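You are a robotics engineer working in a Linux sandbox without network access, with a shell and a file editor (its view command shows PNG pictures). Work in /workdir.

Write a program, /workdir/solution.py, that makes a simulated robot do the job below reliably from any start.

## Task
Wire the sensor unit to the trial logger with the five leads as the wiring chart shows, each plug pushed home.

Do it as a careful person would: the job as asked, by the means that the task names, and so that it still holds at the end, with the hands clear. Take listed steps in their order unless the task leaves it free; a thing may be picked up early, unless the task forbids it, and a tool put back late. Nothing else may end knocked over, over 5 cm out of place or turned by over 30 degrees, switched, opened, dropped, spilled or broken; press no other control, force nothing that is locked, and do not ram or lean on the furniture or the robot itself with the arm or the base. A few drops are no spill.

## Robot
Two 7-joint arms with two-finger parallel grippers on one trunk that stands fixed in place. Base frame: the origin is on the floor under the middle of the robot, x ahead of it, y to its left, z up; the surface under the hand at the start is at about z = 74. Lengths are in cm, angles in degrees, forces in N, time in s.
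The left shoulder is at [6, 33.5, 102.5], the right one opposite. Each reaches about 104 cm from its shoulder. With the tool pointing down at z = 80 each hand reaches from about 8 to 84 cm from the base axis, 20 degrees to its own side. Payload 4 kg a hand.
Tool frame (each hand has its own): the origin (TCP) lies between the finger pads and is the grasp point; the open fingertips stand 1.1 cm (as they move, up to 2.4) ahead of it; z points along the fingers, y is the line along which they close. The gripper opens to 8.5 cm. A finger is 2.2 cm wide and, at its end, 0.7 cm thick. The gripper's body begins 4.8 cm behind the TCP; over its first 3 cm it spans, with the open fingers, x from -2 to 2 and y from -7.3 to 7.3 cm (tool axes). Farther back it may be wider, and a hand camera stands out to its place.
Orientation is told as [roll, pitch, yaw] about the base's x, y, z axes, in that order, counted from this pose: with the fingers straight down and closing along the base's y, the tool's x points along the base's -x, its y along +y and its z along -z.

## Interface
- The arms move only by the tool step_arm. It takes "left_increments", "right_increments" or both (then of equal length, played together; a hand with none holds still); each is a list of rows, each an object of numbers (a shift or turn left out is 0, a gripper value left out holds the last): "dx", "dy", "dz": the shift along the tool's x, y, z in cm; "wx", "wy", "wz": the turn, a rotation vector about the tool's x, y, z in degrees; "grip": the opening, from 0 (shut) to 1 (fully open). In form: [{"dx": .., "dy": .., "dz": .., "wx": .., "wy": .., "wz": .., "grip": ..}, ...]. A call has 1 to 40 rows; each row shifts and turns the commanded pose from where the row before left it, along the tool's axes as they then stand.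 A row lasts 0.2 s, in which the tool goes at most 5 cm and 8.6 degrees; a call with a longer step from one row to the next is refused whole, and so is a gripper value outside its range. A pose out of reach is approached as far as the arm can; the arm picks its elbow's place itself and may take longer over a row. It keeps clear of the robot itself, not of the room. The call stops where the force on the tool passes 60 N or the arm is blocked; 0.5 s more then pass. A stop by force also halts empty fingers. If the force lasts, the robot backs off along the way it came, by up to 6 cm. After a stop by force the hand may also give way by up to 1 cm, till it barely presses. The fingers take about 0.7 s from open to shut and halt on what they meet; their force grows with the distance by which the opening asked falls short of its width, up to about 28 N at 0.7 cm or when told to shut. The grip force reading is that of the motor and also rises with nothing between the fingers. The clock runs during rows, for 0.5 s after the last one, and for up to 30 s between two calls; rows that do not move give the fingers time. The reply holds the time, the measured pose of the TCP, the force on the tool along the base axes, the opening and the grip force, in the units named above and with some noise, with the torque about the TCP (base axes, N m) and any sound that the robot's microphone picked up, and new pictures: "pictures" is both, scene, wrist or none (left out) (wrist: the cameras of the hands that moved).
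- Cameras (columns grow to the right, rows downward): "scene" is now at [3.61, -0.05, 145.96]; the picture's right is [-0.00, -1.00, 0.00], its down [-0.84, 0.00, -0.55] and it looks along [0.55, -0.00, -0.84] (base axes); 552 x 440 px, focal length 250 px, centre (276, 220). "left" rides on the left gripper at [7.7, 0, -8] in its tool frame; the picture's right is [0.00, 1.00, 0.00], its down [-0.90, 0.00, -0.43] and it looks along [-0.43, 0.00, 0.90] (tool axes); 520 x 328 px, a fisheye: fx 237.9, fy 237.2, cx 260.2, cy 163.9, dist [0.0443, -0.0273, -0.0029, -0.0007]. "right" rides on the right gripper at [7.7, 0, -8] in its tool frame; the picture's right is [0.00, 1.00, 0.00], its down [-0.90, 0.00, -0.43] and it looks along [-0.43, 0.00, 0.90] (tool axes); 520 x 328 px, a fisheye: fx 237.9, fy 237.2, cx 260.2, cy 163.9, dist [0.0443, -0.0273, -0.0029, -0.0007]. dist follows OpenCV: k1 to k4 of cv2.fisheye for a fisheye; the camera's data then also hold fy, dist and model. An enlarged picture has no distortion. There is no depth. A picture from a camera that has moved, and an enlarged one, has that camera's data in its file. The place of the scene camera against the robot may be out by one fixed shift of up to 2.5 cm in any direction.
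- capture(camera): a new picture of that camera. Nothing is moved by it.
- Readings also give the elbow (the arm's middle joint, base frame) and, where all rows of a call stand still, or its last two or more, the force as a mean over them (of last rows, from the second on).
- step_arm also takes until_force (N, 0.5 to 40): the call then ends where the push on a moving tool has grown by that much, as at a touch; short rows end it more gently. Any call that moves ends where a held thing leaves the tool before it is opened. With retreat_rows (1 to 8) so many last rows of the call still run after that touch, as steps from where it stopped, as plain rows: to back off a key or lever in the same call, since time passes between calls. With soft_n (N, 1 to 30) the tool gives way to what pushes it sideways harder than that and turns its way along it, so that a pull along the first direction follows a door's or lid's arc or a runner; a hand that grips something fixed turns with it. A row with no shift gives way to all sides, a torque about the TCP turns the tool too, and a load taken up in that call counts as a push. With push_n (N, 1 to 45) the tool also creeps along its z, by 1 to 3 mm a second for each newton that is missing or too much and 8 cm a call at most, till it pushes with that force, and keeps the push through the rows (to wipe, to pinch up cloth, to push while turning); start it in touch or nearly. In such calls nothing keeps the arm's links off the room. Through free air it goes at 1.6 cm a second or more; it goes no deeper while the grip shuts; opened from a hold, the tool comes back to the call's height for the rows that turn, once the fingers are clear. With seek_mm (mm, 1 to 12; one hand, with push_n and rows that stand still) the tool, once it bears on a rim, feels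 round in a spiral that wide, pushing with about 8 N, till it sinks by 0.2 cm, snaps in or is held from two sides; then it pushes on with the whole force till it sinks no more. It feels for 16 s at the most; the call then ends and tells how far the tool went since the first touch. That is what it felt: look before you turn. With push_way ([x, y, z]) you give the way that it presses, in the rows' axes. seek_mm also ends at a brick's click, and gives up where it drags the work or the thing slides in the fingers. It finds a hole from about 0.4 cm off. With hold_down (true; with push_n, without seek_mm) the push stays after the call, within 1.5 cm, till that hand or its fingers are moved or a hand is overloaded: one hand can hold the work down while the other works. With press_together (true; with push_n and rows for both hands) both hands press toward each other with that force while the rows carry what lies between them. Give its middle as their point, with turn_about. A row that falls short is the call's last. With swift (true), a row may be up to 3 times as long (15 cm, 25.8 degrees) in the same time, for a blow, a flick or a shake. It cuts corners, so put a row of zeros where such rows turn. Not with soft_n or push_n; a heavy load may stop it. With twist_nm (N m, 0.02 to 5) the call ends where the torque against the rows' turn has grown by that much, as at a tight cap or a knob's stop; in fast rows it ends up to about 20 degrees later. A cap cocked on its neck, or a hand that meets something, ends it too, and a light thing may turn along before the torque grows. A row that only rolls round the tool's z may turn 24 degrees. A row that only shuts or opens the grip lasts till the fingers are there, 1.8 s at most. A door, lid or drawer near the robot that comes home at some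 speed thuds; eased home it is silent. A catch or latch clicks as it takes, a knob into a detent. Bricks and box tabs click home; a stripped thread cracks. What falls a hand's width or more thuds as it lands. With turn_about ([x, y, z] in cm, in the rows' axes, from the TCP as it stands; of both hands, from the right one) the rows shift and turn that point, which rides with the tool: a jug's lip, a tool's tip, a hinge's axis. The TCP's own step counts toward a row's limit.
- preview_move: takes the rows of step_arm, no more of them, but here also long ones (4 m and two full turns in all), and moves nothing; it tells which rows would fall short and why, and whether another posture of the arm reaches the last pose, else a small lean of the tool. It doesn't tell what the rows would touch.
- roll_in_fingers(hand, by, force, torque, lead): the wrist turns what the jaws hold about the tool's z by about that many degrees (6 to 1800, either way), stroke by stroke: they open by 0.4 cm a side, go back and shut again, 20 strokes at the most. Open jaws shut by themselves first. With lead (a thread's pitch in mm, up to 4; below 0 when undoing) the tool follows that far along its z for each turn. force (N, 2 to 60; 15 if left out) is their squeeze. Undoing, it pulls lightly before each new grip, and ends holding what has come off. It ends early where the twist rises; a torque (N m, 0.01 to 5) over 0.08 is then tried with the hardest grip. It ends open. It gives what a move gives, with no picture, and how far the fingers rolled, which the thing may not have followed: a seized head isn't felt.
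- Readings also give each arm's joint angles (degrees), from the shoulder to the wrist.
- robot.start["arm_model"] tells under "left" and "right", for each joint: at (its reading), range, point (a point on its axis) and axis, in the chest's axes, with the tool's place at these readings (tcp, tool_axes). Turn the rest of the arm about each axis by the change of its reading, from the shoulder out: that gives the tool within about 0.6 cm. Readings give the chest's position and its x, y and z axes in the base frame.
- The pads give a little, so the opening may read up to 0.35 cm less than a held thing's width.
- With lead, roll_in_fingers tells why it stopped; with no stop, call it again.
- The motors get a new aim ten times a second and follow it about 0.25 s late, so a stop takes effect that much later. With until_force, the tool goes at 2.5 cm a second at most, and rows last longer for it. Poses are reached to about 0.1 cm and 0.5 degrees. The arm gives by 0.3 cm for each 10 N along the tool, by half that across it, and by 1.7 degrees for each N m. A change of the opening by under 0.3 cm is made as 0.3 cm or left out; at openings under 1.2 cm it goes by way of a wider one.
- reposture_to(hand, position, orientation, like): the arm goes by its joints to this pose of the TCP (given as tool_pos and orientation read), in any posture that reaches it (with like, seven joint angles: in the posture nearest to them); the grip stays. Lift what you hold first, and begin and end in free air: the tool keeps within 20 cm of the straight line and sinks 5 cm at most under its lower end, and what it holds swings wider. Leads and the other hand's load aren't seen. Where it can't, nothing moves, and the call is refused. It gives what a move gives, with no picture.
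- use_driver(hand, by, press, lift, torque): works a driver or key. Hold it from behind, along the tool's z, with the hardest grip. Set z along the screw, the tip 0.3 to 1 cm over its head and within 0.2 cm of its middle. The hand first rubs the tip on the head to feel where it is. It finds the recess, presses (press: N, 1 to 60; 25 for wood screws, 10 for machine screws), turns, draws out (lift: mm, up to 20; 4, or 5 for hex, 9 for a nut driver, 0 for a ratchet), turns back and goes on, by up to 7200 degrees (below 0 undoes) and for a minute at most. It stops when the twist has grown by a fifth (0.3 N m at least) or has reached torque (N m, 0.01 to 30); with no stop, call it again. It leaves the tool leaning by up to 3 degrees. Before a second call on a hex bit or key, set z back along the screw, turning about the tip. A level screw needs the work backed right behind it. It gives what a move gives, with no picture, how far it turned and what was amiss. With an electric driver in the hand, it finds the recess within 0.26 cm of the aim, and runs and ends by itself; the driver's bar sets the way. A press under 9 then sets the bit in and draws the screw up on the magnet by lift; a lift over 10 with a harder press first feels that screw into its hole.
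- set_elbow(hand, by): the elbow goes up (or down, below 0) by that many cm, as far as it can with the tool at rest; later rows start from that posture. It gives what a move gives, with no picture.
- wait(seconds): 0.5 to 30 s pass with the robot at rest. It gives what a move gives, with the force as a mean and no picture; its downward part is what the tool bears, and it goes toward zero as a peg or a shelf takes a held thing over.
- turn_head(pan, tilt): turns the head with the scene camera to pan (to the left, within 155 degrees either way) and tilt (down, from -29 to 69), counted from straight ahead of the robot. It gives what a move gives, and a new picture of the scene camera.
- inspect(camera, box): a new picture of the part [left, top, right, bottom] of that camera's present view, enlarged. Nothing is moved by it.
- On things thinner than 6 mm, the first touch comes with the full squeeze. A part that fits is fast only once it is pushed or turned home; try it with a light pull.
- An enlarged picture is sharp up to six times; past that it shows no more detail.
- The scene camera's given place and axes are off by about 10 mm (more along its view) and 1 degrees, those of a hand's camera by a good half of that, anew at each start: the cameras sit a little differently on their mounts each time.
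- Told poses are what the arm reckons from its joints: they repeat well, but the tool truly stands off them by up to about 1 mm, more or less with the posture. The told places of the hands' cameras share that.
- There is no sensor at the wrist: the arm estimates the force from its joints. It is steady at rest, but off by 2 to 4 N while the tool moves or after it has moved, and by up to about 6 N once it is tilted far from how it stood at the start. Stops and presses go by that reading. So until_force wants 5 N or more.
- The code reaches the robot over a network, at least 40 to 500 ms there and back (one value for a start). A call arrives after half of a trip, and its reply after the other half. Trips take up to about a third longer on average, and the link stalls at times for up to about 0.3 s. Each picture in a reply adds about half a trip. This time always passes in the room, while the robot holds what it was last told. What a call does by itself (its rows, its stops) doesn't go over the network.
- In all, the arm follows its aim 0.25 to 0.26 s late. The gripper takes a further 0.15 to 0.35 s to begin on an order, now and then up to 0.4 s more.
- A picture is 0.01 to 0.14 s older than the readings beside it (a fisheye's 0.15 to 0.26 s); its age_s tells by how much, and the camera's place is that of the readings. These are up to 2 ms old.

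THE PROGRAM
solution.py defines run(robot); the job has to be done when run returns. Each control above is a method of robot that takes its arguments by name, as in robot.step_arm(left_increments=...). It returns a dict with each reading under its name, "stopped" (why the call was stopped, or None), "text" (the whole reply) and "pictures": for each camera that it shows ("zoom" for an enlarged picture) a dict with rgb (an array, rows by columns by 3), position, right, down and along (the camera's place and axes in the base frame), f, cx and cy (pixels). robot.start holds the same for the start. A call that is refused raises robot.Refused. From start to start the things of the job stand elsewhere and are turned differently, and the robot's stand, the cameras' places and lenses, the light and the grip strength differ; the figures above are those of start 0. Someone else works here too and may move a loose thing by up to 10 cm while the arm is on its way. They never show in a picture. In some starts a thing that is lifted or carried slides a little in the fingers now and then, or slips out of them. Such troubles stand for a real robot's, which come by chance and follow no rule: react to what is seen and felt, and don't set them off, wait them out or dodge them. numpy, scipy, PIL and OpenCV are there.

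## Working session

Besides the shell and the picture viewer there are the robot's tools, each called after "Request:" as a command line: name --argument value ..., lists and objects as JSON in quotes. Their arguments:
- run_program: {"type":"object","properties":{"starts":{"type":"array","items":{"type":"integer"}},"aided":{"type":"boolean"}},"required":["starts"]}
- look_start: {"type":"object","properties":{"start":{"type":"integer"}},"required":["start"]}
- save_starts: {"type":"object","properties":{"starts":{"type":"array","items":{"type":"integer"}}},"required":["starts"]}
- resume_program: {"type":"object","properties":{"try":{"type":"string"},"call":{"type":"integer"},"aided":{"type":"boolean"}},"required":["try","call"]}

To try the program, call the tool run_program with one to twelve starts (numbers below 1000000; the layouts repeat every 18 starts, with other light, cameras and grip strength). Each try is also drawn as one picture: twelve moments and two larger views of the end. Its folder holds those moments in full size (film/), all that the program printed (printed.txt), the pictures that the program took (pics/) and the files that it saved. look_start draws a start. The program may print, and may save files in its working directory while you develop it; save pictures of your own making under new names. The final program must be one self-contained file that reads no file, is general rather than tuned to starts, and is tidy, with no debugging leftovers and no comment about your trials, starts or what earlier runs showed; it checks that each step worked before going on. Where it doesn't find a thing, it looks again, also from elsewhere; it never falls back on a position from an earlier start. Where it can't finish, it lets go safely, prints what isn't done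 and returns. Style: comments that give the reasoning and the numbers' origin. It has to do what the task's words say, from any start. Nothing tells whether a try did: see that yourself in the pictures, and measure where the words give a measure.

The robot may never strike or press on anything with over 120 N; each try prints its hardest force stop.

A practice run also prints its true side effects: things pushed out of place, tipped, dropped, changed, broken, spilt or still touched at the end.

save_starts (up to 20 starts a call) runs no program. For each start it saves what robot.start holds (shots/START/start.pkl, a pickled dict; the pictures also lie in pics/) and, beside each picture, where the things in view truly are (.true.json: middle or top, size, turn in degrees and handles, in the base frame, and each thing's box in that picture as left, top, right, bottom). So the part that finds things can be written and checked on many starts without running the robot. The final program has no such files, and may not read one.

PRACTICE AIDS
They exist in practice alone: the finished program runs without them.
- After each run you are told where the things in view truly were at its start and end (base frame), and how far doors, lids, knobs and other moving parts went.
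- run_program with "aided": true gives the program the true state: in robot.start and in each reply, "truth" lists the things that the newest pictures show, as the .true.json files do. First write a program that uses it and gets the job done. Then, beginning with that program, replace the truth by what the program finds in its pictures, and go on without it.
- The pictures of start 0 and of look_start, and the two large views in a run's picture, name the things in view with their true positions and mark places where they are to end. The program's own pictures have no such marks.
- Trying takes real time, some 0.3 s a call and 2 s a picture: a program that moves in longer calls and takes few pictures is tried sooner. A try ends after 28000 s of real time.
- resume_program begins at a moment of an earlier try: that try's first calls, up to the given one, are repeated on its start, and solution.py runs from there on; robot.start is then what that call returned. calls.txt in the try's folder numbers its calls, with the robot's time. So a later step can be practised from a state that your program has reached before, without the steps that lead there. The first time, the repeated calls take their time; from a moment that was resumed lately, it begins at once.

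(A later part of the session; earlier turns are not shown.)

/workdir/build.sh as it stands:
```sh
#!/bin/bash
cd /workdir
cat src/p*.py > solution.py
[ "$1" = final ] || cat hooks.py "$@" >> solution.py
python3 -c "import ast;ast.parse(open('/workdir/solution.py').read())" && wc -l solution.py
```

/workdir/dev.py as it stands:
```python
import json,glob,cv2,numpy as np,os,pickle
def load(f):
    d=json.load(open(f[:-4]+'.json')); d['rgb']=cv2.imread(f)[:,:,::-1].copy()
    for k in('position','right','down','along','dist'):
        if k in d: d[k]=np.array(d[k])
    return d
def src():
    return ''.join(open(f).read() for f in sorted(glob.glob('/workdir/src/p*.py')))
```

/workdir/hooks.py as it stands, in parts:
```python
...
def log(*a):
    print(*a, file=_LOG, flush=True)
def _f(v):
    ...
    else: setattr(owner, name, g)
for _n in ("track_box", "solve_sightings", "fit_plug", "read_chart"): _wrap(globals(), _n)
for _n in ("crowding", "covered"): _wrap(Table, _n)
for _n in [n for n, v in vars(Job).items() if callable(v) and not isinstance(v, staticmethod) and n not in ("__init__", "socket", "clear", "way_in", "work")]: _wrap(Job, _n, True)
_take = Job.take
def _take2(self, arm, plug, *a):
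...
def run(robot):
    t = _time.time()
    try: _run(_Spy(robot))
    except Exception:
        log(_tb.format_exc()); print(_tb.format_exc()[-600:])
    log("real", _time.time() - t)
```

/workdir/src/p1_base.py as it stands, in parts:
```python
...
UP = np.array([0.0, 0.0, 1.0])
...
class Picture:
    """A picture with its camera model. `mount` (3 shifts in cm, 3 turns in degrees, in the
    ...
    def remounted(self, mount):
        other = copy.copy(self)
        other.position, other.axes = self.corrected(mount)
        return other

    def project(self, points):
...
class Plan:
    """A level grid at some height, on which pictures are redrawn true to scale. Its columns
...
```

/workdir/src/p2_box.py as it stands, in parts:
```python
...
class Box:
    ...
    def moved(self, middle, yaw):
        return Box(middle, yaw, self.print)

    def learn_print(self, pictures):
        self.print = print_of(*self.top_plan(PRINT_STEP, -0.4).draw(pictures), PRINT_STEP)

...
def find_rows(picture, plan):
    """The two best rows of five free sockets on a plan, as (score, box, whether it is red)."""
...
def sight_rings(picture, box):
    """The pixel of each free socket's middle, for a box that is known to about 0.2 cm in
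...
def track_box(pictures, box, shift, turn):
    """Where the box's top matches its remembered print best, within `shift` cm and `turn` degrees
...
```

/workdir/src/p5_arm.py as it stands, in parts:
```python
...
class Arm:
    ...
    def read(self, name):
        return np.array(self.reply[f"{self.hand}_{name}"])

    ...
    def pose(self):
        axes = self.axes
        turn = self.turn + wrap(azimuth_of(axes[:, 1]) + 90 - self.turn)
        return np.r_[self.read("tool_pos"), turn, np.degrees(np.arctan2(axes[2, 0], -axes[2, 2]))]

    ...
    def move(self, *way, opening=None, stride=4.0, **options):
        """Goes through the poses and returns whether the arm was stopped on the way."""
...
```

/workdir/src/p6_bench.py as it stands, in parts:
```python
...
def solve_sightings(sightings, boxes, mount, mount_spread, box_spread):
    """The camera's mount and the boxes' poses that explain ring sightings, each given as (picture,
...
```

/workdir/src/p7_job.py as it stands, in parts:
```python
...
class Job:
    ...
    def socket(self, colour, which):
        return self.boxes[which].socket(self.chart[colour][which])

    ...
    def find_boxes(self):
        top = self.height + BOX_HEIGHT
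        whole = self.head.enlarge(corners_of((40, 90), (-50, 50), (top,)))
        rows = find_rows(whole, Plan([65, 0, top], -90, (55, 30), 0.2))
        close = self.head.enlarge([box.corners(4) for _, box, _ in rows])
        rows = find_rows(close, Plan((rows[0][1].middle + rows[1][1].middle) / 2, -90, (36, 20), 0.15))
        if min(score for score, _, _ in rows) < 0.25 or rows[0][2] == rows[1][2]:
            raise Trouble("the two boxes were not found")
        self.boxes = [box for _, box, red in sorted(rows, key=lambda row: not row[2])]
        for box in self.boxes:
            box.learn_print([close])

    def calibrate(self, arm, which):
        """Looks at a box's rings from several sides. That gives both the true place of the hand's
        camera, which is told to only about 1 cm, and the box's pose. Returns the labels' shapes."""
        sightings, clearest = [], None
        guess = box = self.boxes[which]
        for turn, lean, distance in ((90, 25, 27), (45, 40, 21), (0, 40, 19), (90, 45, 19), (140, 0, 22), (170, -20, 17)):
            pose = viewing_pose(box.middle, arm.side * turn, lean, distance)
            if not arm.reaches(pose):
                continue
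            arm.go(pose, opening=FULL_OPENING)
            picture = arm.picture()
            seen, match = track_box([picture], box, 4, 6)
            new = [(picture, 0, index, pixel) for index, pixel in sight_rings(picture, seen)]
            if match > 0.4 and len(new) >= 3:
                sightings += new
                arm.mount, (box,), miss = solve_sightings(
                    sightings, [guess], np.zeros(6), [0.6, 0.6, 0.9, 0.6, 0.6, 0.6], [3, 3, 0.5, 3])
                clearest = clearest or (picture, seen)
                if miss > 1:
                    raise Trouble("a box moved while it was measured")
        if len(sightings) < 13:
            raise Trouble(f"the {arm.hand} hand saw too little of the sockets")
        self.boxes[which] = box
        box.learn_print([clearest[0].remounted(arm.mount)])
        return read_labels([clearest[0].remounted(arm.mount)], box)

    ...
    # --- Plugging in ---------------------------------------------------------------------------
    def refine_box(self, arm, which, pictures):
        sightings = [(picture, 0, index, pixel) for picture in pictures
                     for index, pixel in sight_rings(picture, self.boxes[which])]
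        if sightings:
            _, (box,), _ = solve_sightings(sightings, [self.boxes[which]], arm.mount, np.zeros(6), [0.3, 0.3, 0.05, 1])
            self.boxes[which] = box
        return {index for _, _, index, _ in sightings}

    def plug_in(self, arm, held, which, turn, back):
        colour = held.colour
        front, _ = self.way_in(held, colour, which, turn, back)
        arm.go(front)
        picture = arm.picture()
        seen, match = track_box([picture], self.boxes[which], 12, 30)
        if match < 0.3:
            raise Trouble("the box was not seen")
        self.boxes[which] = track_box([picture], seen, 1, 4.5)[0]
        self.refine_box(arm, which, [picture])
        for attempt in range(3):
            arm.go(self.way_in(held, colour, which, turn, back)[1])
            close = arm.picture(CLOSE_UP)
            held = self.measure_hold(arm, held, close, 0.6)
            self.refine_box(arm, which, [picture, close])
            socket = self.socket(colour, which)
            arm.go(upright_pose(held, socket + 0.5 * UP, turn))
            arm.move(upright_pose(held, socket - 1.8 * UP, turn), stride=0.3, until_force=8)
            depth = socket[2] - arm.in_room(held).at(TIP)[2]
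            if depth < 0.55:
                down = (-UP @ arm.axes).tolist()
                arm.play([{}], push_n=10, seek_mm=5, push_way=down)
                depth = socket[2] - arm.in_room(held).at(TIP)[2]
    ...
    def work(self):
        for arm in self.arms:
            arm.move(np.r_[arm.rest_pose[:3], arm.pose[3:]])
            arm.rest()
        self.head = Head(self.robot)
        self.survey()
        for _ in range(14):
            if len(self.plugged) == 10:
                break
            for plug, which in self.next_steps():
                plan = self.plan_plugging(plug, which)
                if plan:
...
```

```bash
cd /workdir && cut -c1-220 runs/012_start0/log.txt | head -50; cat > t_cal.py <<'EOF'
from dev import *
exec(src())
import sys
run=sys.argv[1]
fs=sorted(glob.glob(run+'/pics/*_left.png'))[1:]
z=Picture(load(sorted(glob.glob(run+'/pics/*_zoom.png'))[1]),np.zeros(6))
box=[b for _,b,red in find_rows(z,Plan([65,5,78.8],-90,(36,20),0.15)) if red][0]; box.learn_print([z])
S=[]; mount=np.zeros(6); guess=box
for f in fs:
    p=Picture(load(f),mount); seen,m=track_box([p],box,4,6)
    S+=[(p,0,i,px) for i,px in sight_rings(p,seen)]
    mount,(box,),miss=solve_sightings(S,[guess],np.zeros(6),[0.6, 0.6, 0.9, 0.6, 0.6, 0.6], [3, 3, 0.5, 3])
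    print(m,mount.round(2),box.middle,miss)
for p,_,i,px in S: print(i,px.round(1),(p.remounted(mount).project(box.socket(i))-px).round(1))
EOF
python3 t_cal.py runs/012_start0
```

```text
   #1 step t3.7 l [36.15,53.88,104.0] o0.0,0.0 F[2.6,-0.2,-0.2] w8.53/0.0 q[-90,36,-91,96,36,86,175] 
   #2 step t9.5 l [36.09,53.88,104.01] o6.2,166.3 F[0.7,1.5,-0.6] w8.53/0.1 q[-84,12,-53,100,5,69,44] 
   #3 step t13.3 l [36.12,53.91,104.02] o9.8,-89.9 F[2.3,0.7,0.1] w8.53/0.1 q[-64,8,-41,102,15,68,-72] 
   #4 repo t20.4 l [36.08,53.98,103.99] o10.2,-90.0 F[1.3,1.0,-1.8] w8.53/0.0 q[36,11,76,104,-3,67,-50] 
   #5 step t23.7 r [35.99,-54.03,103.96] o-0.3,-0.1 F[-1.4,-1.5,0.0] w8.53/0.1 q[-90,36,-91,96,36,85,176] 
   #6 step t29.3 r [35.97,-54.0,103.93] o6.0,-166.2 F[-0.2,-2.5,0.6] w8.53/0.0 q[-83,11,-52,100,5,68,44] 
   #7 step t33.1 r [36.01,-54.01,103.92] o10.1,90.1 F[-0.9,-0.6,-0.2] w8.53/0.1 q[-63,8,-40,102,16,68,-72] 
   #8 repo t39.4 r [36.02,-54.01,103.95] o9.8,89.8 F[-2.2,-1.8,-1.9] w8.53/0.0 q[36,11,76,104,-4,67,-49] 
   #9 turn_head 
>> survey []
>> find_boxes []
   #10 inspect scene
   #11 inspect scene
>> calibrate [left 0]
   #12 preview left every row is in reach
   #13 step t47.5 l [67.72,14.42,95.51] o24.8,-89.9 F[1.7,0.4,0.7] w8.53/0.2 q[36,67,57,22,-27,106,-101] 
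   #15 capture left
  = track_box [<box [72.14, 20.94, 78.8] -94.2> 0.44]
  = solve_sightings [[-0.15, 0.12, 0.88, 0.05, 0.1, 0.02] [<box [71.62, 20.93, 79.07] -92.0>] 0.04]
   #16 preview left every row is in reach
   #17 step t51.9 l [67.42,16.72,88.26] o40.2,-135.1 F[3.5,-1.4,1.8] w8.53/0.1 q[62,60,60,80,-14,44,-63] 
   #19 capture left
  = track_box [<box [71.44, 17.22, 79.07] -93.4> 0.66]
  = solve_sightings [[-3.98, 1.42, 1.23, 1.14, 1.52, -0.52] [<box [67.2, 19.08, 78.38] -92.3>] 0.27]
   #20 preview left every row is in reach
   #21 step t56.4 l [61.72,19.03,85.59] o40.1,-180.0 F[1.4,-0.3,1.9] w8.53/0.0 q[40,36,26,119,4,-10,-27] 
   #23 capture left
  = track_box [<box [70.0, 21.6, 78.38] -93.8> 0.79]
  = solve_sightings [[-1.55, 1.14, 4.56, 2.43, -0.17, -2.99] [<box [70.58, 18.38, 74.93] -94.9>] 1.27]
!! calibrate a box moved while it was measured
!! survey a box moved while it was measured
Traceback (most recent call last):
  File "solution.py", line 1182, in run
    try: _run(_Spy(robot))
         ~~~~^^^^^^^^^^^^^
  File "solution.py", line 1120, in run
    Job(robot).work()
    ~~~~~~~~~~~~~~~^^
  File "solution.py", line 1090, in work
    self.survey()
    ~~~~~~~~~~~^^
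  File "solution.py", line 1164, in g
    try: r = f(*a, **k)
             ~^^^^^^^^^
  File "solution.py", line 907, in survey
    labels.append(self.calibrate(arm, which))
                  ~~~~~~~~~~~~~~^^^^^^^^^^^^
  File "solution.py", line 1164, in g
    try: r = f(*a, **k)
             ~^^^^^^^^^
0.43323177099227905 [-0.15  0.12  0.88  0.05  0.1   0.02] [71.62205033 20.93682848 79.07194555] 0.036126977649307244
0.6698687672615051 [-3.98  1.42  1.23  1.14  1.52 -0.52] [67.19633508 19.08534526 78.37788052] 0.26817757739002007
0.7860562801361084 [-1.55  1.14  4.56  2.43 -0.17 -2.98] [70.57611848 18.37699209 74.93167128] 1.2738320681036233
1 [296.4  98.5] [0.3 2. ]
2 [295.8 133.4] [0.2 2. ]
3 [294.6 169.4] [-0.   1.3]
4 [293.  205.1] [-0.1  0.2]
0 [229.2 131.1] [  0.  -13.8]
1 [259.8 162.8] [ -0.4 -14.7]
2 [293.  197.3] [ -1.  -15.5]
3 [326.5 232. ] [ -1.7 -16.1]
0 [185.5 106.6] [-0.1  0.3]
1 [233.6 106.6] [0.1 0.3]
2 [284.1 108.1] [0.2 0.2]
3 [333.1 111.1] [ 0.4 -0.1]
4 [377.3 115. ] [ 0.4 -0.2]
```

```bash
cd /workdir && python3 - <<'EOF'
s=open('src/p7_job.py').read()
s=s.replace('''            seen, match = track_box([picture], box, 4, 6)
''','''            # Until the camera's place is known, the box may seem nearer or farther than it is.
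            seen, match = max((track_box([picture], box.moved(box.middle + rise * UP, box.yaw), 5, 4.5)
                               for rise in np.arange(-2, 2.1, 0.5)), key=lambda result: result[1])
''')
s=s.replace('''        for box in self.boxes:
            box.learn_print([close])
''','''        for which in (0, 1):
            self.refine_box(which, [close], self.head.mount)
            self.boxes[which].learn_print([close])
''')
s=s.replace("def refine_box(self, arm, which, pictures):","def refine_box(self, which, pictures, mount):").replace("[self.boxes[which]], arm.mount, np.zeros(6)","[self.boxes[which]], mount, np.zeros(6)")
s=s.replace("self.refine_box(arm, which, [picture])","self.refine_box(which, [picture], arm.mount)").replace("self.refine_box(arm, which, [picture, close])","self.refine_box(which, [picture, close], arm.mount)")
s=s.replace('''            arm.move(np.r_[arm.rest_pose[:3], arm.pose[3:]])
''','')
open('src/p7_job.py','w').write(s)
s=open('hooks.py').read()
s=s.replace('''for _n in ("track_box", "solve''','''for _n in ("solve''')
s=s.replace('''_take = Job.take''','''_tb0 = track_box
def track_box(p, box, shift, turn):
    r = _tb0(p, box, shift, turn)
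    if shift != 5 or turn != 4.5: log("  = track", _f(r))
    return r
_take = Job.take''').replace("print(_tb.format_exc()[-600:])","print(_tb.format_exc()[-200:])")
open('hooks.py','w').write(s)
EOF
./build.sh
```

```text
1192 solution.py
```

Request:
run_program --starts '[0,1]' --aided true

```text
start 0: the program ran to its end; ended at 627 s after 426 calls; force stops 0; side effects: none; picture: runs/013_start0/film.png
truly, at the start (base frame, cm): red lead middle [47.8, -4.7, 74.3]; red plug middle [54.2, 19.1, 74.7], turned 151.0 degrees; red plug middle [45.8, -29.5, 74.7], turned -3.0 degrees; blue lead middle [55.8, -4.4, 74.3]; blue plug middle [60.9, 19.9, 74.7], turned 169.0 degrees; blue plug middle [51.1, -28.8, 74.7], turned -11.0 degrees; yellow lead middle [46.7, 15.3, 74.3]; yellow plug middle [51.2, 39.6, 74.7], turned 169.0 degrees; yellow plug middle [42.9, -9.2, 74.7], turned -8.0 degrees; green lead middle [56.7, 8.0, 74.4]; green plug middle [55.6, 32.9, 74.7], turned -177.0 degrees; green plug middle [59.3, -16.7, 74.7], turned 8.0 degrees; white lead middle [48.0, 6.0, 74.5]; white plug middle [46.9, 30.4, 74.7], turned -175.0 degrees; white plug middle [44.1, -18.3, 74.7], turned -10.0 degrees; sensor unit middle [71.6, 17.1, 76.4], turned -92.0 degrees
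truly, at the end (base frame, cm): red lead middle [48.0, -4.7, 74.3]; red plug middle [54.1, 19.2, 74.7], turned -25.0 degrees; red plug middle [45.7, -29.5, 74.7], turned 30.0 degrees; blue lead middle [69.1, 5.6, 79.8]; blue plug middle [61.3, 24.0, 74.7], turned -178.0 degrees; blue plug middle [72.8, -0.1, 79.4], turned 161.0 degrees; yellow lead middle [62.5, 4.9, 79.2]; yellow plug middle [71.6, 17.1, 79.4], turned -8.0 degrees; yellow plug middle [42.3, -5.6, 74.7], turned 117.0 degrees; green lead middle [70.1, 2.8, 80.8]; green plug middle [71.5, 13.1, 79.4], turned -9.0 degrees; green plug middle [58.2, -14.1, 74.7], turned -24.0 degrees; white lead middle [62.8, -3.2, 78.8]; white plug middle [71.4, 9.1, 79.4], turned -10.0 degrees; white plug middle [43.1, -15.0, 74.7], turned 122.0 degrees
the left arm did not get where it was sent
the left arm did not get where it was sent
the left arm did not get where it was sent
the left arm did not get where it was sent
the left arm did not get where it was sent
the left arm did not get where it was sent
the left arm did not get where it was sent
the left arm did not get where it was sent
the left arm did not get where it was sent
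the left arm did not get where it was sent

start 1: the program ran to its end; ended at 104 s after 67 calls; force stops 0; side effects: none; picture: runs/013_start1/film.png
truly, at the start (base frame, cm): red lead middle [36.3, -16.6, 74.3]; red plug middle [36.3, 8.3, 74.7], turned 179.0 degrees; red plug middle [36.3, -41.5, 74.7], turned 0.0 degrees; blue lead middle [46.5, -7.6, 74.3]; blue plug middle [45.8, 16.2, 74.7], turned 17.0 degrees; blue plug middle [47.3, -31.1, 74.7], turned -157.0 degrees; yellow lead middle [26.7, -13.4, 74.3]; yellow plug middle [28.0, 11.4, 74.7], turned 177.0 degrees; yellow plug middle [25.5, -38.3, 74.7], turned -2.0 degrees; green lead middle [45.2, 1.2, 74.4]; green plug middle [42.0, 25.9, 74.7], turned -173.0 degrees; green plug middle [48.5, -23.4, 74.7], turned 8.0 degrees; white lead middle [33.3, -5.8, 74.3]; white plug middle [32.7, 18.9, 74.7], turned 3.0 degrees; white plug middle [27.4, -29.5, 74.8], turned 136.0 degrees; sensor unit middle [56.0, 8.2, 76.4], turned -97.0 degrees
truly, at the end (base frame, cm): red lead middle [36.3, -16.6, 74.3]; red plug middle [36.3, 8.3, 74.7], turned 179.0 degrees; red plug middle [36.3, -41.5, 74.7], turned 0.0 degrees; blue lead middle [46.5, -7.6, 74.3]; blue plug middle [45.8, 16.2, 74.7], turned 17.0 degrees; blue plug middle [47.3, -31.1, 74.7], turned -157.0 degrees; yellow lead middle [26.7, -13.4, 74.3]; yellow plug middle [28.0, 11.4, 74.7], turned 177.0 degrees; yellow plug middle [25.5, -38.3, 74.7], turned -2.0 degrees; green lead middle [45.2, 1.2, 74.4]; green plug middle [42.0, 25.9, 74.7], turned -173.0 degrees; green plug middle [48.5, -23.4, 74.7], turned 8.0 degrees; white lead middle [33.3, -5.8, 74.3]; white plug middle [32.7, 18.9, 74.7], turned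 3.0 degrees; white plug middle [27.4, -29.5, 74.8], turned 136.0 degrees
**k)
             ~^^^^^^^^^
  File "solution.py", line 547, in read_chart
    raise Trouble("the chart's words do not match the labels")
<run_path>.Trouble: the chart's words do not match the labels
```

```bash
cd /workdir; grep -n ">> take\|!!" runs/013_start0/log.txt | cut -c1-150 | head -30; sed -n '/>> next_steps/,/>> look/p' runs/013_start0/log.txt | grep -v "covered\|crowding" | cut -c1-200 | head -75
```

```text
102:>> take [left <green [55.48, 31.85, 74.78] az95.0 el0.0> 95.00]
197:>> take [left <blue [51.07, -27.65, 74.78] az-100.0 el0.0> -100.00]
287:>> take [left <white [46.87, 29.45, 74.78] az95.0 el0.0> 95.00]
379:>> take [left <white [44.4, -14.75, 74.78] az-145.0 el0.0> -145.00]
384:!! take the left arm did not get where it was sent
425:>> take [left <white [44.4, -14.75, 74.78] az-145.0 el0.0> -145.00]
430:!! take the left arm did not get where it was sent
471:>> take [left <white [44.4, -14.75, 74.78] az-145.0 el0.0> -145.00]
476:!! take the left arm did not get where it was sent
517:>> take [left <white [44.4, -14.75, 74.78] az-145.0 el0.0> -145.00]
522:!! take the left arm did not get where it was sent
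551:>> take [left <yellow [50.95, 38.67, 74.78] az80.0 el0.0> 80.00]
643:>> take [left <yellow [43.2, -5.05, 74.78] az-155.0 el0.0> -155.00]
648:!! take the left arm did not get where it was sent
686:>> take [left <yellow [43.25, -4.93, 74.78] az-155.0 el0.0> -155.00]
691:!! take the left arm did not get where it was sent
729:>> take [left <yellow [43.2, -5.05, 74.78] az-155.0 el0.0> -155.00]
734:!! take the left arm did not get where it was sent
772:>> take [left <yellow [43.2, -5.05, 74.78] az-155.0 el0.0> -155.00]
777:!! take the left arm did not get where it was sent
815:>> take [left <yellow [43.2, -5.05, 74.78] az-155.0 el0.0> -155.00]
820:!! take the left arm did not get where it was sent
860:>> take [left <white [43.85, -14.25, 74.78] az-150.0 el0.0> -150.00]
865:!! take the left arm did not get where it was sent
>> next_steps []
  = next_steps [[<green [55.48, 31.85, 74.78] az95.0 el0.0> 0] [<green [59.18, -15.6, 74.78] az-80.0 el0.0> 1] [<blue [51.18, -27.72, 74.78] az-100.0 el0.0> 1] [<white [46.85, 29.45, 74.78] az95.0 el0
>> plan_plugging [<green [55.48, 31.85, 74.78] az95.0 el0.0> 0]
   #59 preview left every row is in reach
  = plan_plugging [left 95.00 177.82 11]
>> take [left <green [55.48, 31.85, 74.78] az95.0 el0.0> 95.00]
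   #60 step t106.7 l [55.89,26.97,83.59] o49.8,-85.4 F[2.5,-0.9,1.6] w6.05/0.0 q[53,67,50,73,0,74,-112] 
>> sight_plug [left <green [55.48, 31.85, 74.78] az95.0 el0.0>]
   #62 capture left
  = fit_plug [<green [55.7, 31.84, 74.77] az92.9 el-1.4> 0.86]
  = sight_plug <green [55.7, 31.84, 74.77] az92.9 el-1.4>
>> close_on [left [55.8, 29.95, 76.57, 92.86, 50.0]]
   #63 step t110.2 l [55.74,29.97,78.79] o50.3,-86.8 F[4.7,-1.1,1.2] w2.86/0.2 q[52,70,49,79,0,65,-113] 
   #64 step t112.0 l [55.87,29.91,76.55] o49.8,-87.4 F[3.7,-1.2,1.2] w2.86/0.1 q[51,72,48,78,-1,64,-113] 
   #65 step t113.5 l [55.84,29.93,76.57] o49.8,-87.4 F[4.1,-0.5,0.9] w1.39/27.6 q[51,72,48,78,-1,64,-113] 
  = take [[55.8, 29.95, 76.57, 92.86, 50.0] <green [-0.16, 0.0, 2.61] az0.0 el50.0>]
   #66 step t114.7 l [55.66,30.03,80.58] o50.1,-86.8 F[3.4,-1.1,-1.5] w1.39/27.6 q[52,69,50,80,0,66,-112] 
        true [55.5, 33.0, 78.7] tilt 90
   #68 inspect left
>> measure_hold [left <green [-0.16, 0.0, 2.61] az0.0 el50.0> . 1.00]
  = fit_plug [<green [55.68, 31.93, 78.65] az93.6 el1.2> 0.98]
  = measure_hold <green [-0.27, -0.0, 2.72] az-1.1 el48.9>
   #69 step t118.3 l [55.79,29.95,88.49] o49.9,-87.4 F[3.6,-0.9,-0.5] w1.39/28.1 q[53,61,52,78,3,72,-108] 
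        true [55.6, 32.9, 86.6] tilt 90
>> plug_in [left <green [-0.27, -0.0, 2.72] az-1.1 el48.9> 0 177.82 11]
   #70 step t122.4 l [58.39,13.6,93.28] o-16.1,-2.2 F[0.8,1.2,-0.4] w1.36/28.3 q[60,41,64,93,-43,55,-165] 
        true [59.0, 13.6, 89.8] tilt 24
   #72 capture left
  = track [<box [71.62, 17.05, 78.88] -92.3> 0.73]
  = track [<box [71.62, 17.05, 78.88] -92.3> 0.73]
>> refine_box [0 [.] [0.18, 0.19, 1.13, -0.41, 0.49, -0.08]]
  = solve_sightings [[0.18, 0.19, 1.13, -0.41, 0.49, -0.08] [<box [71.6, 17.03, 78.89] -92.4>] 0.09]
  = refine_box {0, 1, 2, 4}
   #73 step t126.4 l [69.52,13.16,86.17] o-41.0,-2.2 F[1.0,-0.8,1.6] w1.36/27.9 q[42,43,28,101,-79,3,-127] 
        true [71.5, 13.1, 83.3] tilt 0
   #75 inspect left
>> measure_hold [left <green [-0.27, -0.0, 2.72] az-1.1 el48.9> . 0.60]
  = fit_plug [<green [71.51, 13.08, 84.3] az-179.5 el-87.3> 0.98]
  = measure_hold <green [-0.3, -0.0, 2.7] az-0.3 el46.4>
>> refine_box [0 [. .] [0.18, 0.19, 1.13, -0.41, 0.49, -0.08]]
  = solve_sightings [[0.18, 0.19, 1.13, -0.41, 0.49, -0.08] [<box [71.63, 17.09, 78.89] -92.3>] 0.26]
  = refine_box {0, 1, 2, 3, 4}
   #76 step t129.4 l [69.46,13.31,85.74] o-43.8,-1.7 F[0.8,-0.5,2.1] w1.39/27.7 q[26,42,3,103,-65,-15,-134] 
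        true [71.5, 13.3, 82.9] tilt 3
   #77 step t131.9 l [69.48,13.11,83.69] o-43.8,-2.6 F[2.6,0.7,5.1] w1.36/27.8 q[24,44,0,103,-60,-18,-137] 
        true [71.5, 13.1, 80.9] tilt 1
   #78 step t133.3 l [69.46,13.12,81.71] o-45.7,-1.3 F[3.8,3.0,20.3] w1.39/27.8 q[19,48,-8,105,-50,-26,-145] heard: snap
        true [71.5, 13.1, 79.4] tilt 1
   #79 step t134.4 l [69.46,13.11,81.68] o-45.0,-2.4 F[5.2,3.1,13.6] w1.36/28.4 q[21,47,-6,104,-53,-24,-143] 
        true [71.5, 13.1, 79.4] tilt 1
   #80 step t135.4 l [69.47,13.12,81.7] o-44.5,-2.5 F[6.9,2.4,8.4] w1.36/28.3 q[21,47,-5,104,-54,-23,-142] 
        true [71.5, 13.1, 79.4] tilt 1
   #81 step t136.5 l [69.47,13.13,81.71] o-44.1,-1.9 F[6.2,2.2,6.7] w1.36/28.3 q[21,47,-5,104,-54,-22,-142] 
        true [71.5, 13.1, 79.4] tilt 1
   #82 step t137.5 l [69.46,13.14,81.72] o-44.0,-1.9 F[7.0,1.9,5.2] w1.36/28.3 q[21,47,-5,104,-54,-22,-142] 
        true [71.5, 13.1, 79.4] tilt 1
   #83 step t139.2 l [69.44,13.14,81.68] o-44.0,-1.9 F[2.3,1.4,3.0] w2.18/0.1 q[21,47,-5,104,-54,-22,-142] 
        true [71.5, 13.1, 79.4] tilt 1
   #84 step t141.3 l [65.02,13.22,85.84] o-43.5,-2.3 F[1.1,-0.6,0.7] w2.18/0.1 q[25,39,-3,111,-61,-21,-138] 
        true [71.5, 13.1, 79.4] tilt 1
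   #86 inspect left
   #87 step t145.8 l [58.48,13.61,93.41] o-16.4,-2.5 F[0.8,0.7,1.5] w2.18/0.1 q[-2,36,-41,90,-141,-52,-50] 
        true [71.5, 13.1, 79.4] tilt 1
>> withdraw [left]
   #88 step t147.1 l [58.47,13.58,97.98] o-10.0,-2.5 F[1.4,1.7,0.0] w2.18/0.1 q[-2,37,-44,78,-147,-67,-42] 
        true [71.5, 13.1, 79.4] tilt 1
   #89 step t150.6 l [35.99,53.94,104.3] o10.5,-90.0 F[0.7,0.4,-0.7] w2.18/0.1 q[-88,28,-89,101,-141,-82,82] 
        true [71.5, 13.1, 79.4] tilt 1
   #90 repo t165.0 l [36.04,53.96,103.98] o10.1,-90.1 F[2.4,1.2,-0.9] w2.18/0.0 q[38,11,77,105,-3,66,-50] 
        true [71.5, 13.1, 79.4] tilt 1
>> look []
>> next_steps []
  = next_steps [[<green [58.52, -13.05, 74.78] az-120.0 el0.0> 1] [<blue [51.07, -27.65, 74.78] az-100.0 el0.0> 1] [<blue [60.49, 18.98, 74.78] az80.0 el0.0> 0] [<white [47.07, 29.45, 74.78] az90.0 el
>> plan_plugging [<green [58.52, -13.05, 74.78] az-120.0 el0.0> 1]
>> plan_plugging [<blue [51.07, -27.65, 74.78] az-100.0 el0.0> 1]
```

View /workdir/runs/013_start0/film.png

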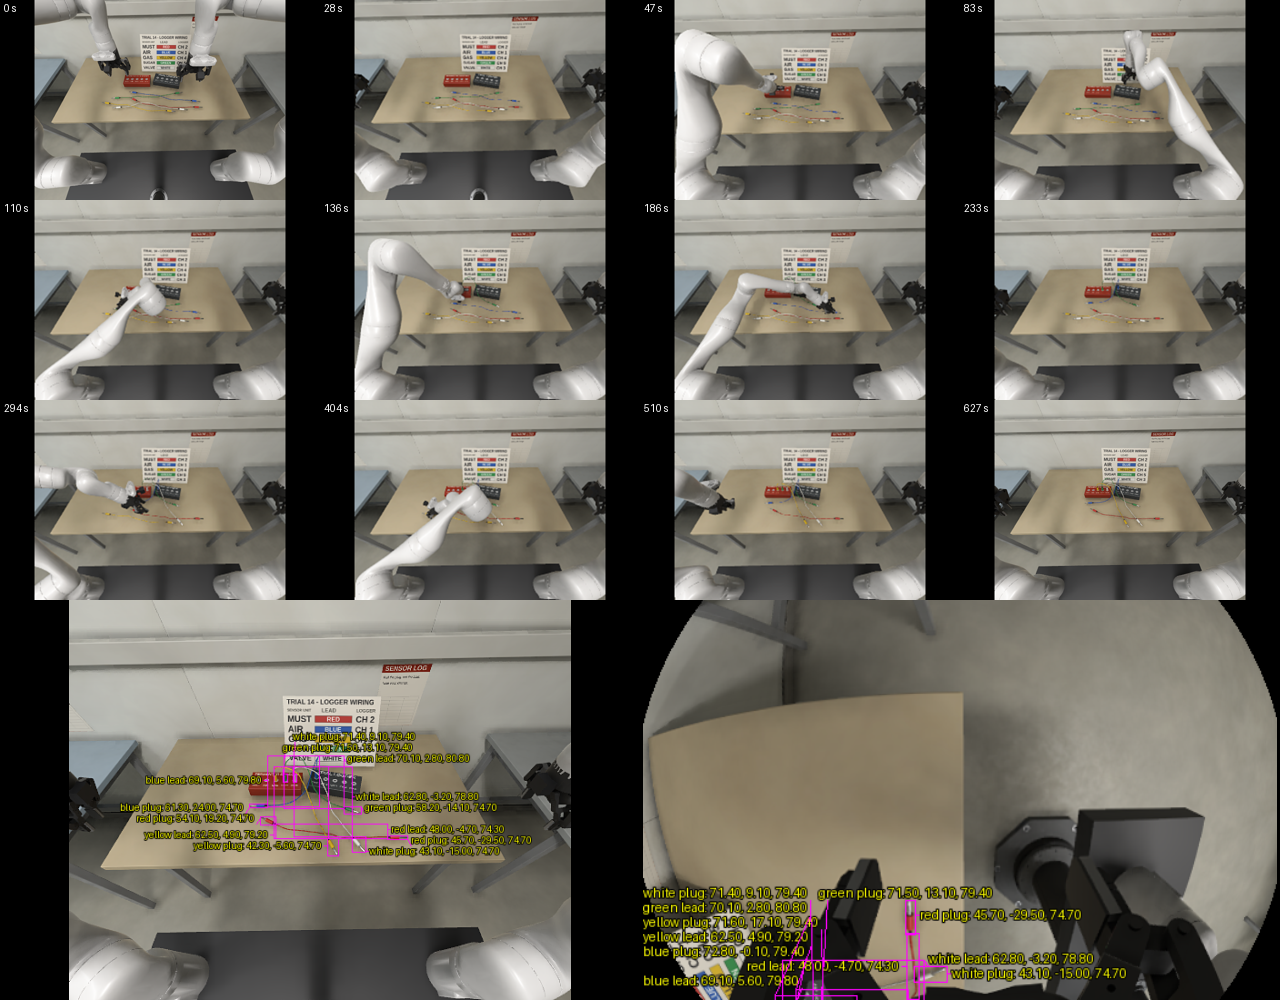

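```bash
cd /workdir && sed -n '180,200p;362,388p' runs/013_start0/log.txt | grep -v "covered\|crowding\|true" | cut -c1-330; grep -c "" runs/013_start0/log.txt; grep -h "real" runs/013_start*/log.txt
```

```text
  = next_steps [[<green [58.52, -13.05, 74.78] az-120.0 el0.0> 1] [<blue [51.07, -27.65, 74.78] az-100.0 el0.0> 1] [<blue [60.49, 18.98, 74.78] az80.0 el0.0> 0] [<white [47.07, 29.45, 74.78] az90.0 el0.0> 0] [<red [45.69, -28.48, 74.78] az-95.0 el0.0> 1] [<white [44.32, -17.32, 74.78] az-100.0 el0.0> 1] [<yellow [51.07, 38.67, 7
>> plan_plugging [<green [58.52, -13.05, 74.78] az-120.0 el0.0> 1]
>> plan_plugging [<blue [51.07, -27.65, 74.78] az-100.0 el0.0> 1]
   #94 preview right right hand would fall short: row 9, 10, 11 (row 9: joint 7 at its end (1 is at the shoulder); short by 4.2 cm and 15.0 degrees; an
   #95 preview right right hand would fall short: row 9, 10, 11 (row 9: joint 7 at its end (1 is at the shoulder); short by 5.4 cm and 19.0 degrees; an
   #96 preview right right hand would fall short: row 9, 10 (row 9: joint 7 at its end (1 is at the shoulder); short by 0.5 cm and 2.0 degrees; another
   #97 preview right right hand would fall short: row 9, 10 (row 9: joint 7 at its end (1 is at the shoulder); short by 1.9 cm and 7.0 degrees; another
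   #98 preview right right hand would fall short: row 9, 10, 11, 12 (row 9: joint 7 at its end (1 is at the shoulder); short by 0.9 cm and 3.0 degrees;
   #99 preview right right hand would fall short: row 9, 10, 11, 12 (row 9: joint 7 at its end (1 is at the shoulder); short by 1.7 cm and 7.0 degrees;
   #100 preview left every row is in reach
  = plan_plugging [left -100.00 -193.86 11]
>> take [left <blue [51.07, -27.65, 74.78] az-100.0 el0.0> -100.00]
   #101 step t176.2 l [49.33,-14.38,94.32] o44.4,107.4 F[0.3,0.9,0.6] w5.95/0.0 q[9,40,-43,100,3,11,35] 
   #102 step t178.5 l [51.96,-22.8,83.67] o50.1,80.3 F[1.0,0.2,0.5] w5.95/0.1 q[8,74,-59,71,14,32,65] 
>> sight_plug [left <blue [51.07, -27.65, 74.78] az-100.0 el0.0>]
>> plan_plugging [<blue [61.32, 22.98, 74.78] az90.0 el0.0> 0]
>> plan_plugging [<green [58.57, -13.25, 74.78] az-115.0 el0.0> 1]
>> plan_plugging [<white [44.4, -14.75, 74.78] az-145.0 el0.0> 1]
   #170 preview right right hand would fall short: row 3, 4, 6, 9, 10 (row 3: joint 6 at its end (1 is at the shoulder); short by 2.2 cm and 4.0 degrees
   #171 preview right right hand would fall short: row 3, 4, 6, 9, 10 (row 3: joint 6 at its end (1 is at the shoulder); short by 2.2 cm and 4.0 degrees
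   #172 preview right right hand would fall short: row 11, 12, 14 (row 11: joint 6 at its end (1 is at the shoulder); short by 2.8 cm and 20.0 degrees; 
   #173 preview right right hand would fall short: row 11, 12, 14 (row 11: joint 6 at its end (1 is at the shoulder); short by 2.8 cm and 20.0 degrees; 
   #174 preview right right hand would fall short: row 3, 4, 6 (row 3: joint 6 at its end (1 is at the shoulder); short by 2.2 cm and 4.0 degrees; anoth
   #175 preview right right hand would fall short: row 3, 4, 6 (row 3: joint 6 at its end (1 is at the shoulder); short by 2.2 cm and 4.0 degrees; anoth
   #176 preview right right hand would fall short: row 11, 12, 14 (row 11: joint 6 at its end (1 is at the shoulder); short by 2.8 cm and 20.0 degrees; 
   #177 preview right right hand would fall short: row 11, 12, 14 (row 11: joint 6 at its end (1 is at the shoulder); short by 2.8 cm and 20.0 degrees; 
   #178 preview right right hand would fall short: row 3, 4, 6, 9, 10, 11 (row 3: joint 6 at its end (1 is at the shoulder); short by 2.2 cm and 4.0 deg
   #179 preview right right hand would fall short: row 3, 4, 6, 9, 10, 11 (row 3: joint 6 at its end (1 is at the shoulder); short by 2.2 cm and 4.0 deg
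   #180 preview right right hand would fall short: row 11, 12, 14 (row 11: joint 6 at its end (1 is at the shoulder); short by 2.8 cm and 20.0 degrees; 
   #181 preview right right hand would fall short: row 11, 12, 14 (row 11: joint 6 at its end (1 is at the shoulder); short by 2.8 cm and 20.0 degrees; 
   #182 preview left every row is in reach
  = plan_plugging [left -145.00 -194.20 11]
>> take [left <white [44.4, -14.75, 74.78] az-145.0 el0.0> -145.00]
   #183 step t293.5 l [42.89,7.71,95.72] o36.6,109.0 F[0.5,0.7,-1.0] w5.95/0.1 q[136,-40,95,124,40,26,11] 
   #184 step t296.4 l [45.4,-9.83,92.56] o47.5,48.6 F[1.7,0.3,-2.2] w5.95/0.1 q[175,-81,88,68,38,78,70] left hand out of reach, approached as far as the arm can: row 10 (row 10: joint 1 at its end (1 is at the shoulder); short by 1.9 cm and 6.0 degrees)
!! take the left arm did not get where it was sent
   #185 step t298.0 l [45.44,-9.77,92.58] o47.4,48.7 F[1.9,0.4,-2.2] w2.96/0.1 q[175,-81,88,69,38,78,70] 
>> withdraw [left]
   #186 step t299.1 l [45.6,-9.74,92.97] o46.3,48.6 F[1.3,-1.1,-1.6] w2.96/0.1 q[176,-79,90,68,36,77,71] left hand out of reach, approached as far as the arm can: row 1 (row 1: joint 1 at its end (1 is at the shoulder); short by 1.5 cm and 5.0 degrees)
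881
real 519.583101272583
real 66.8551115989685
```

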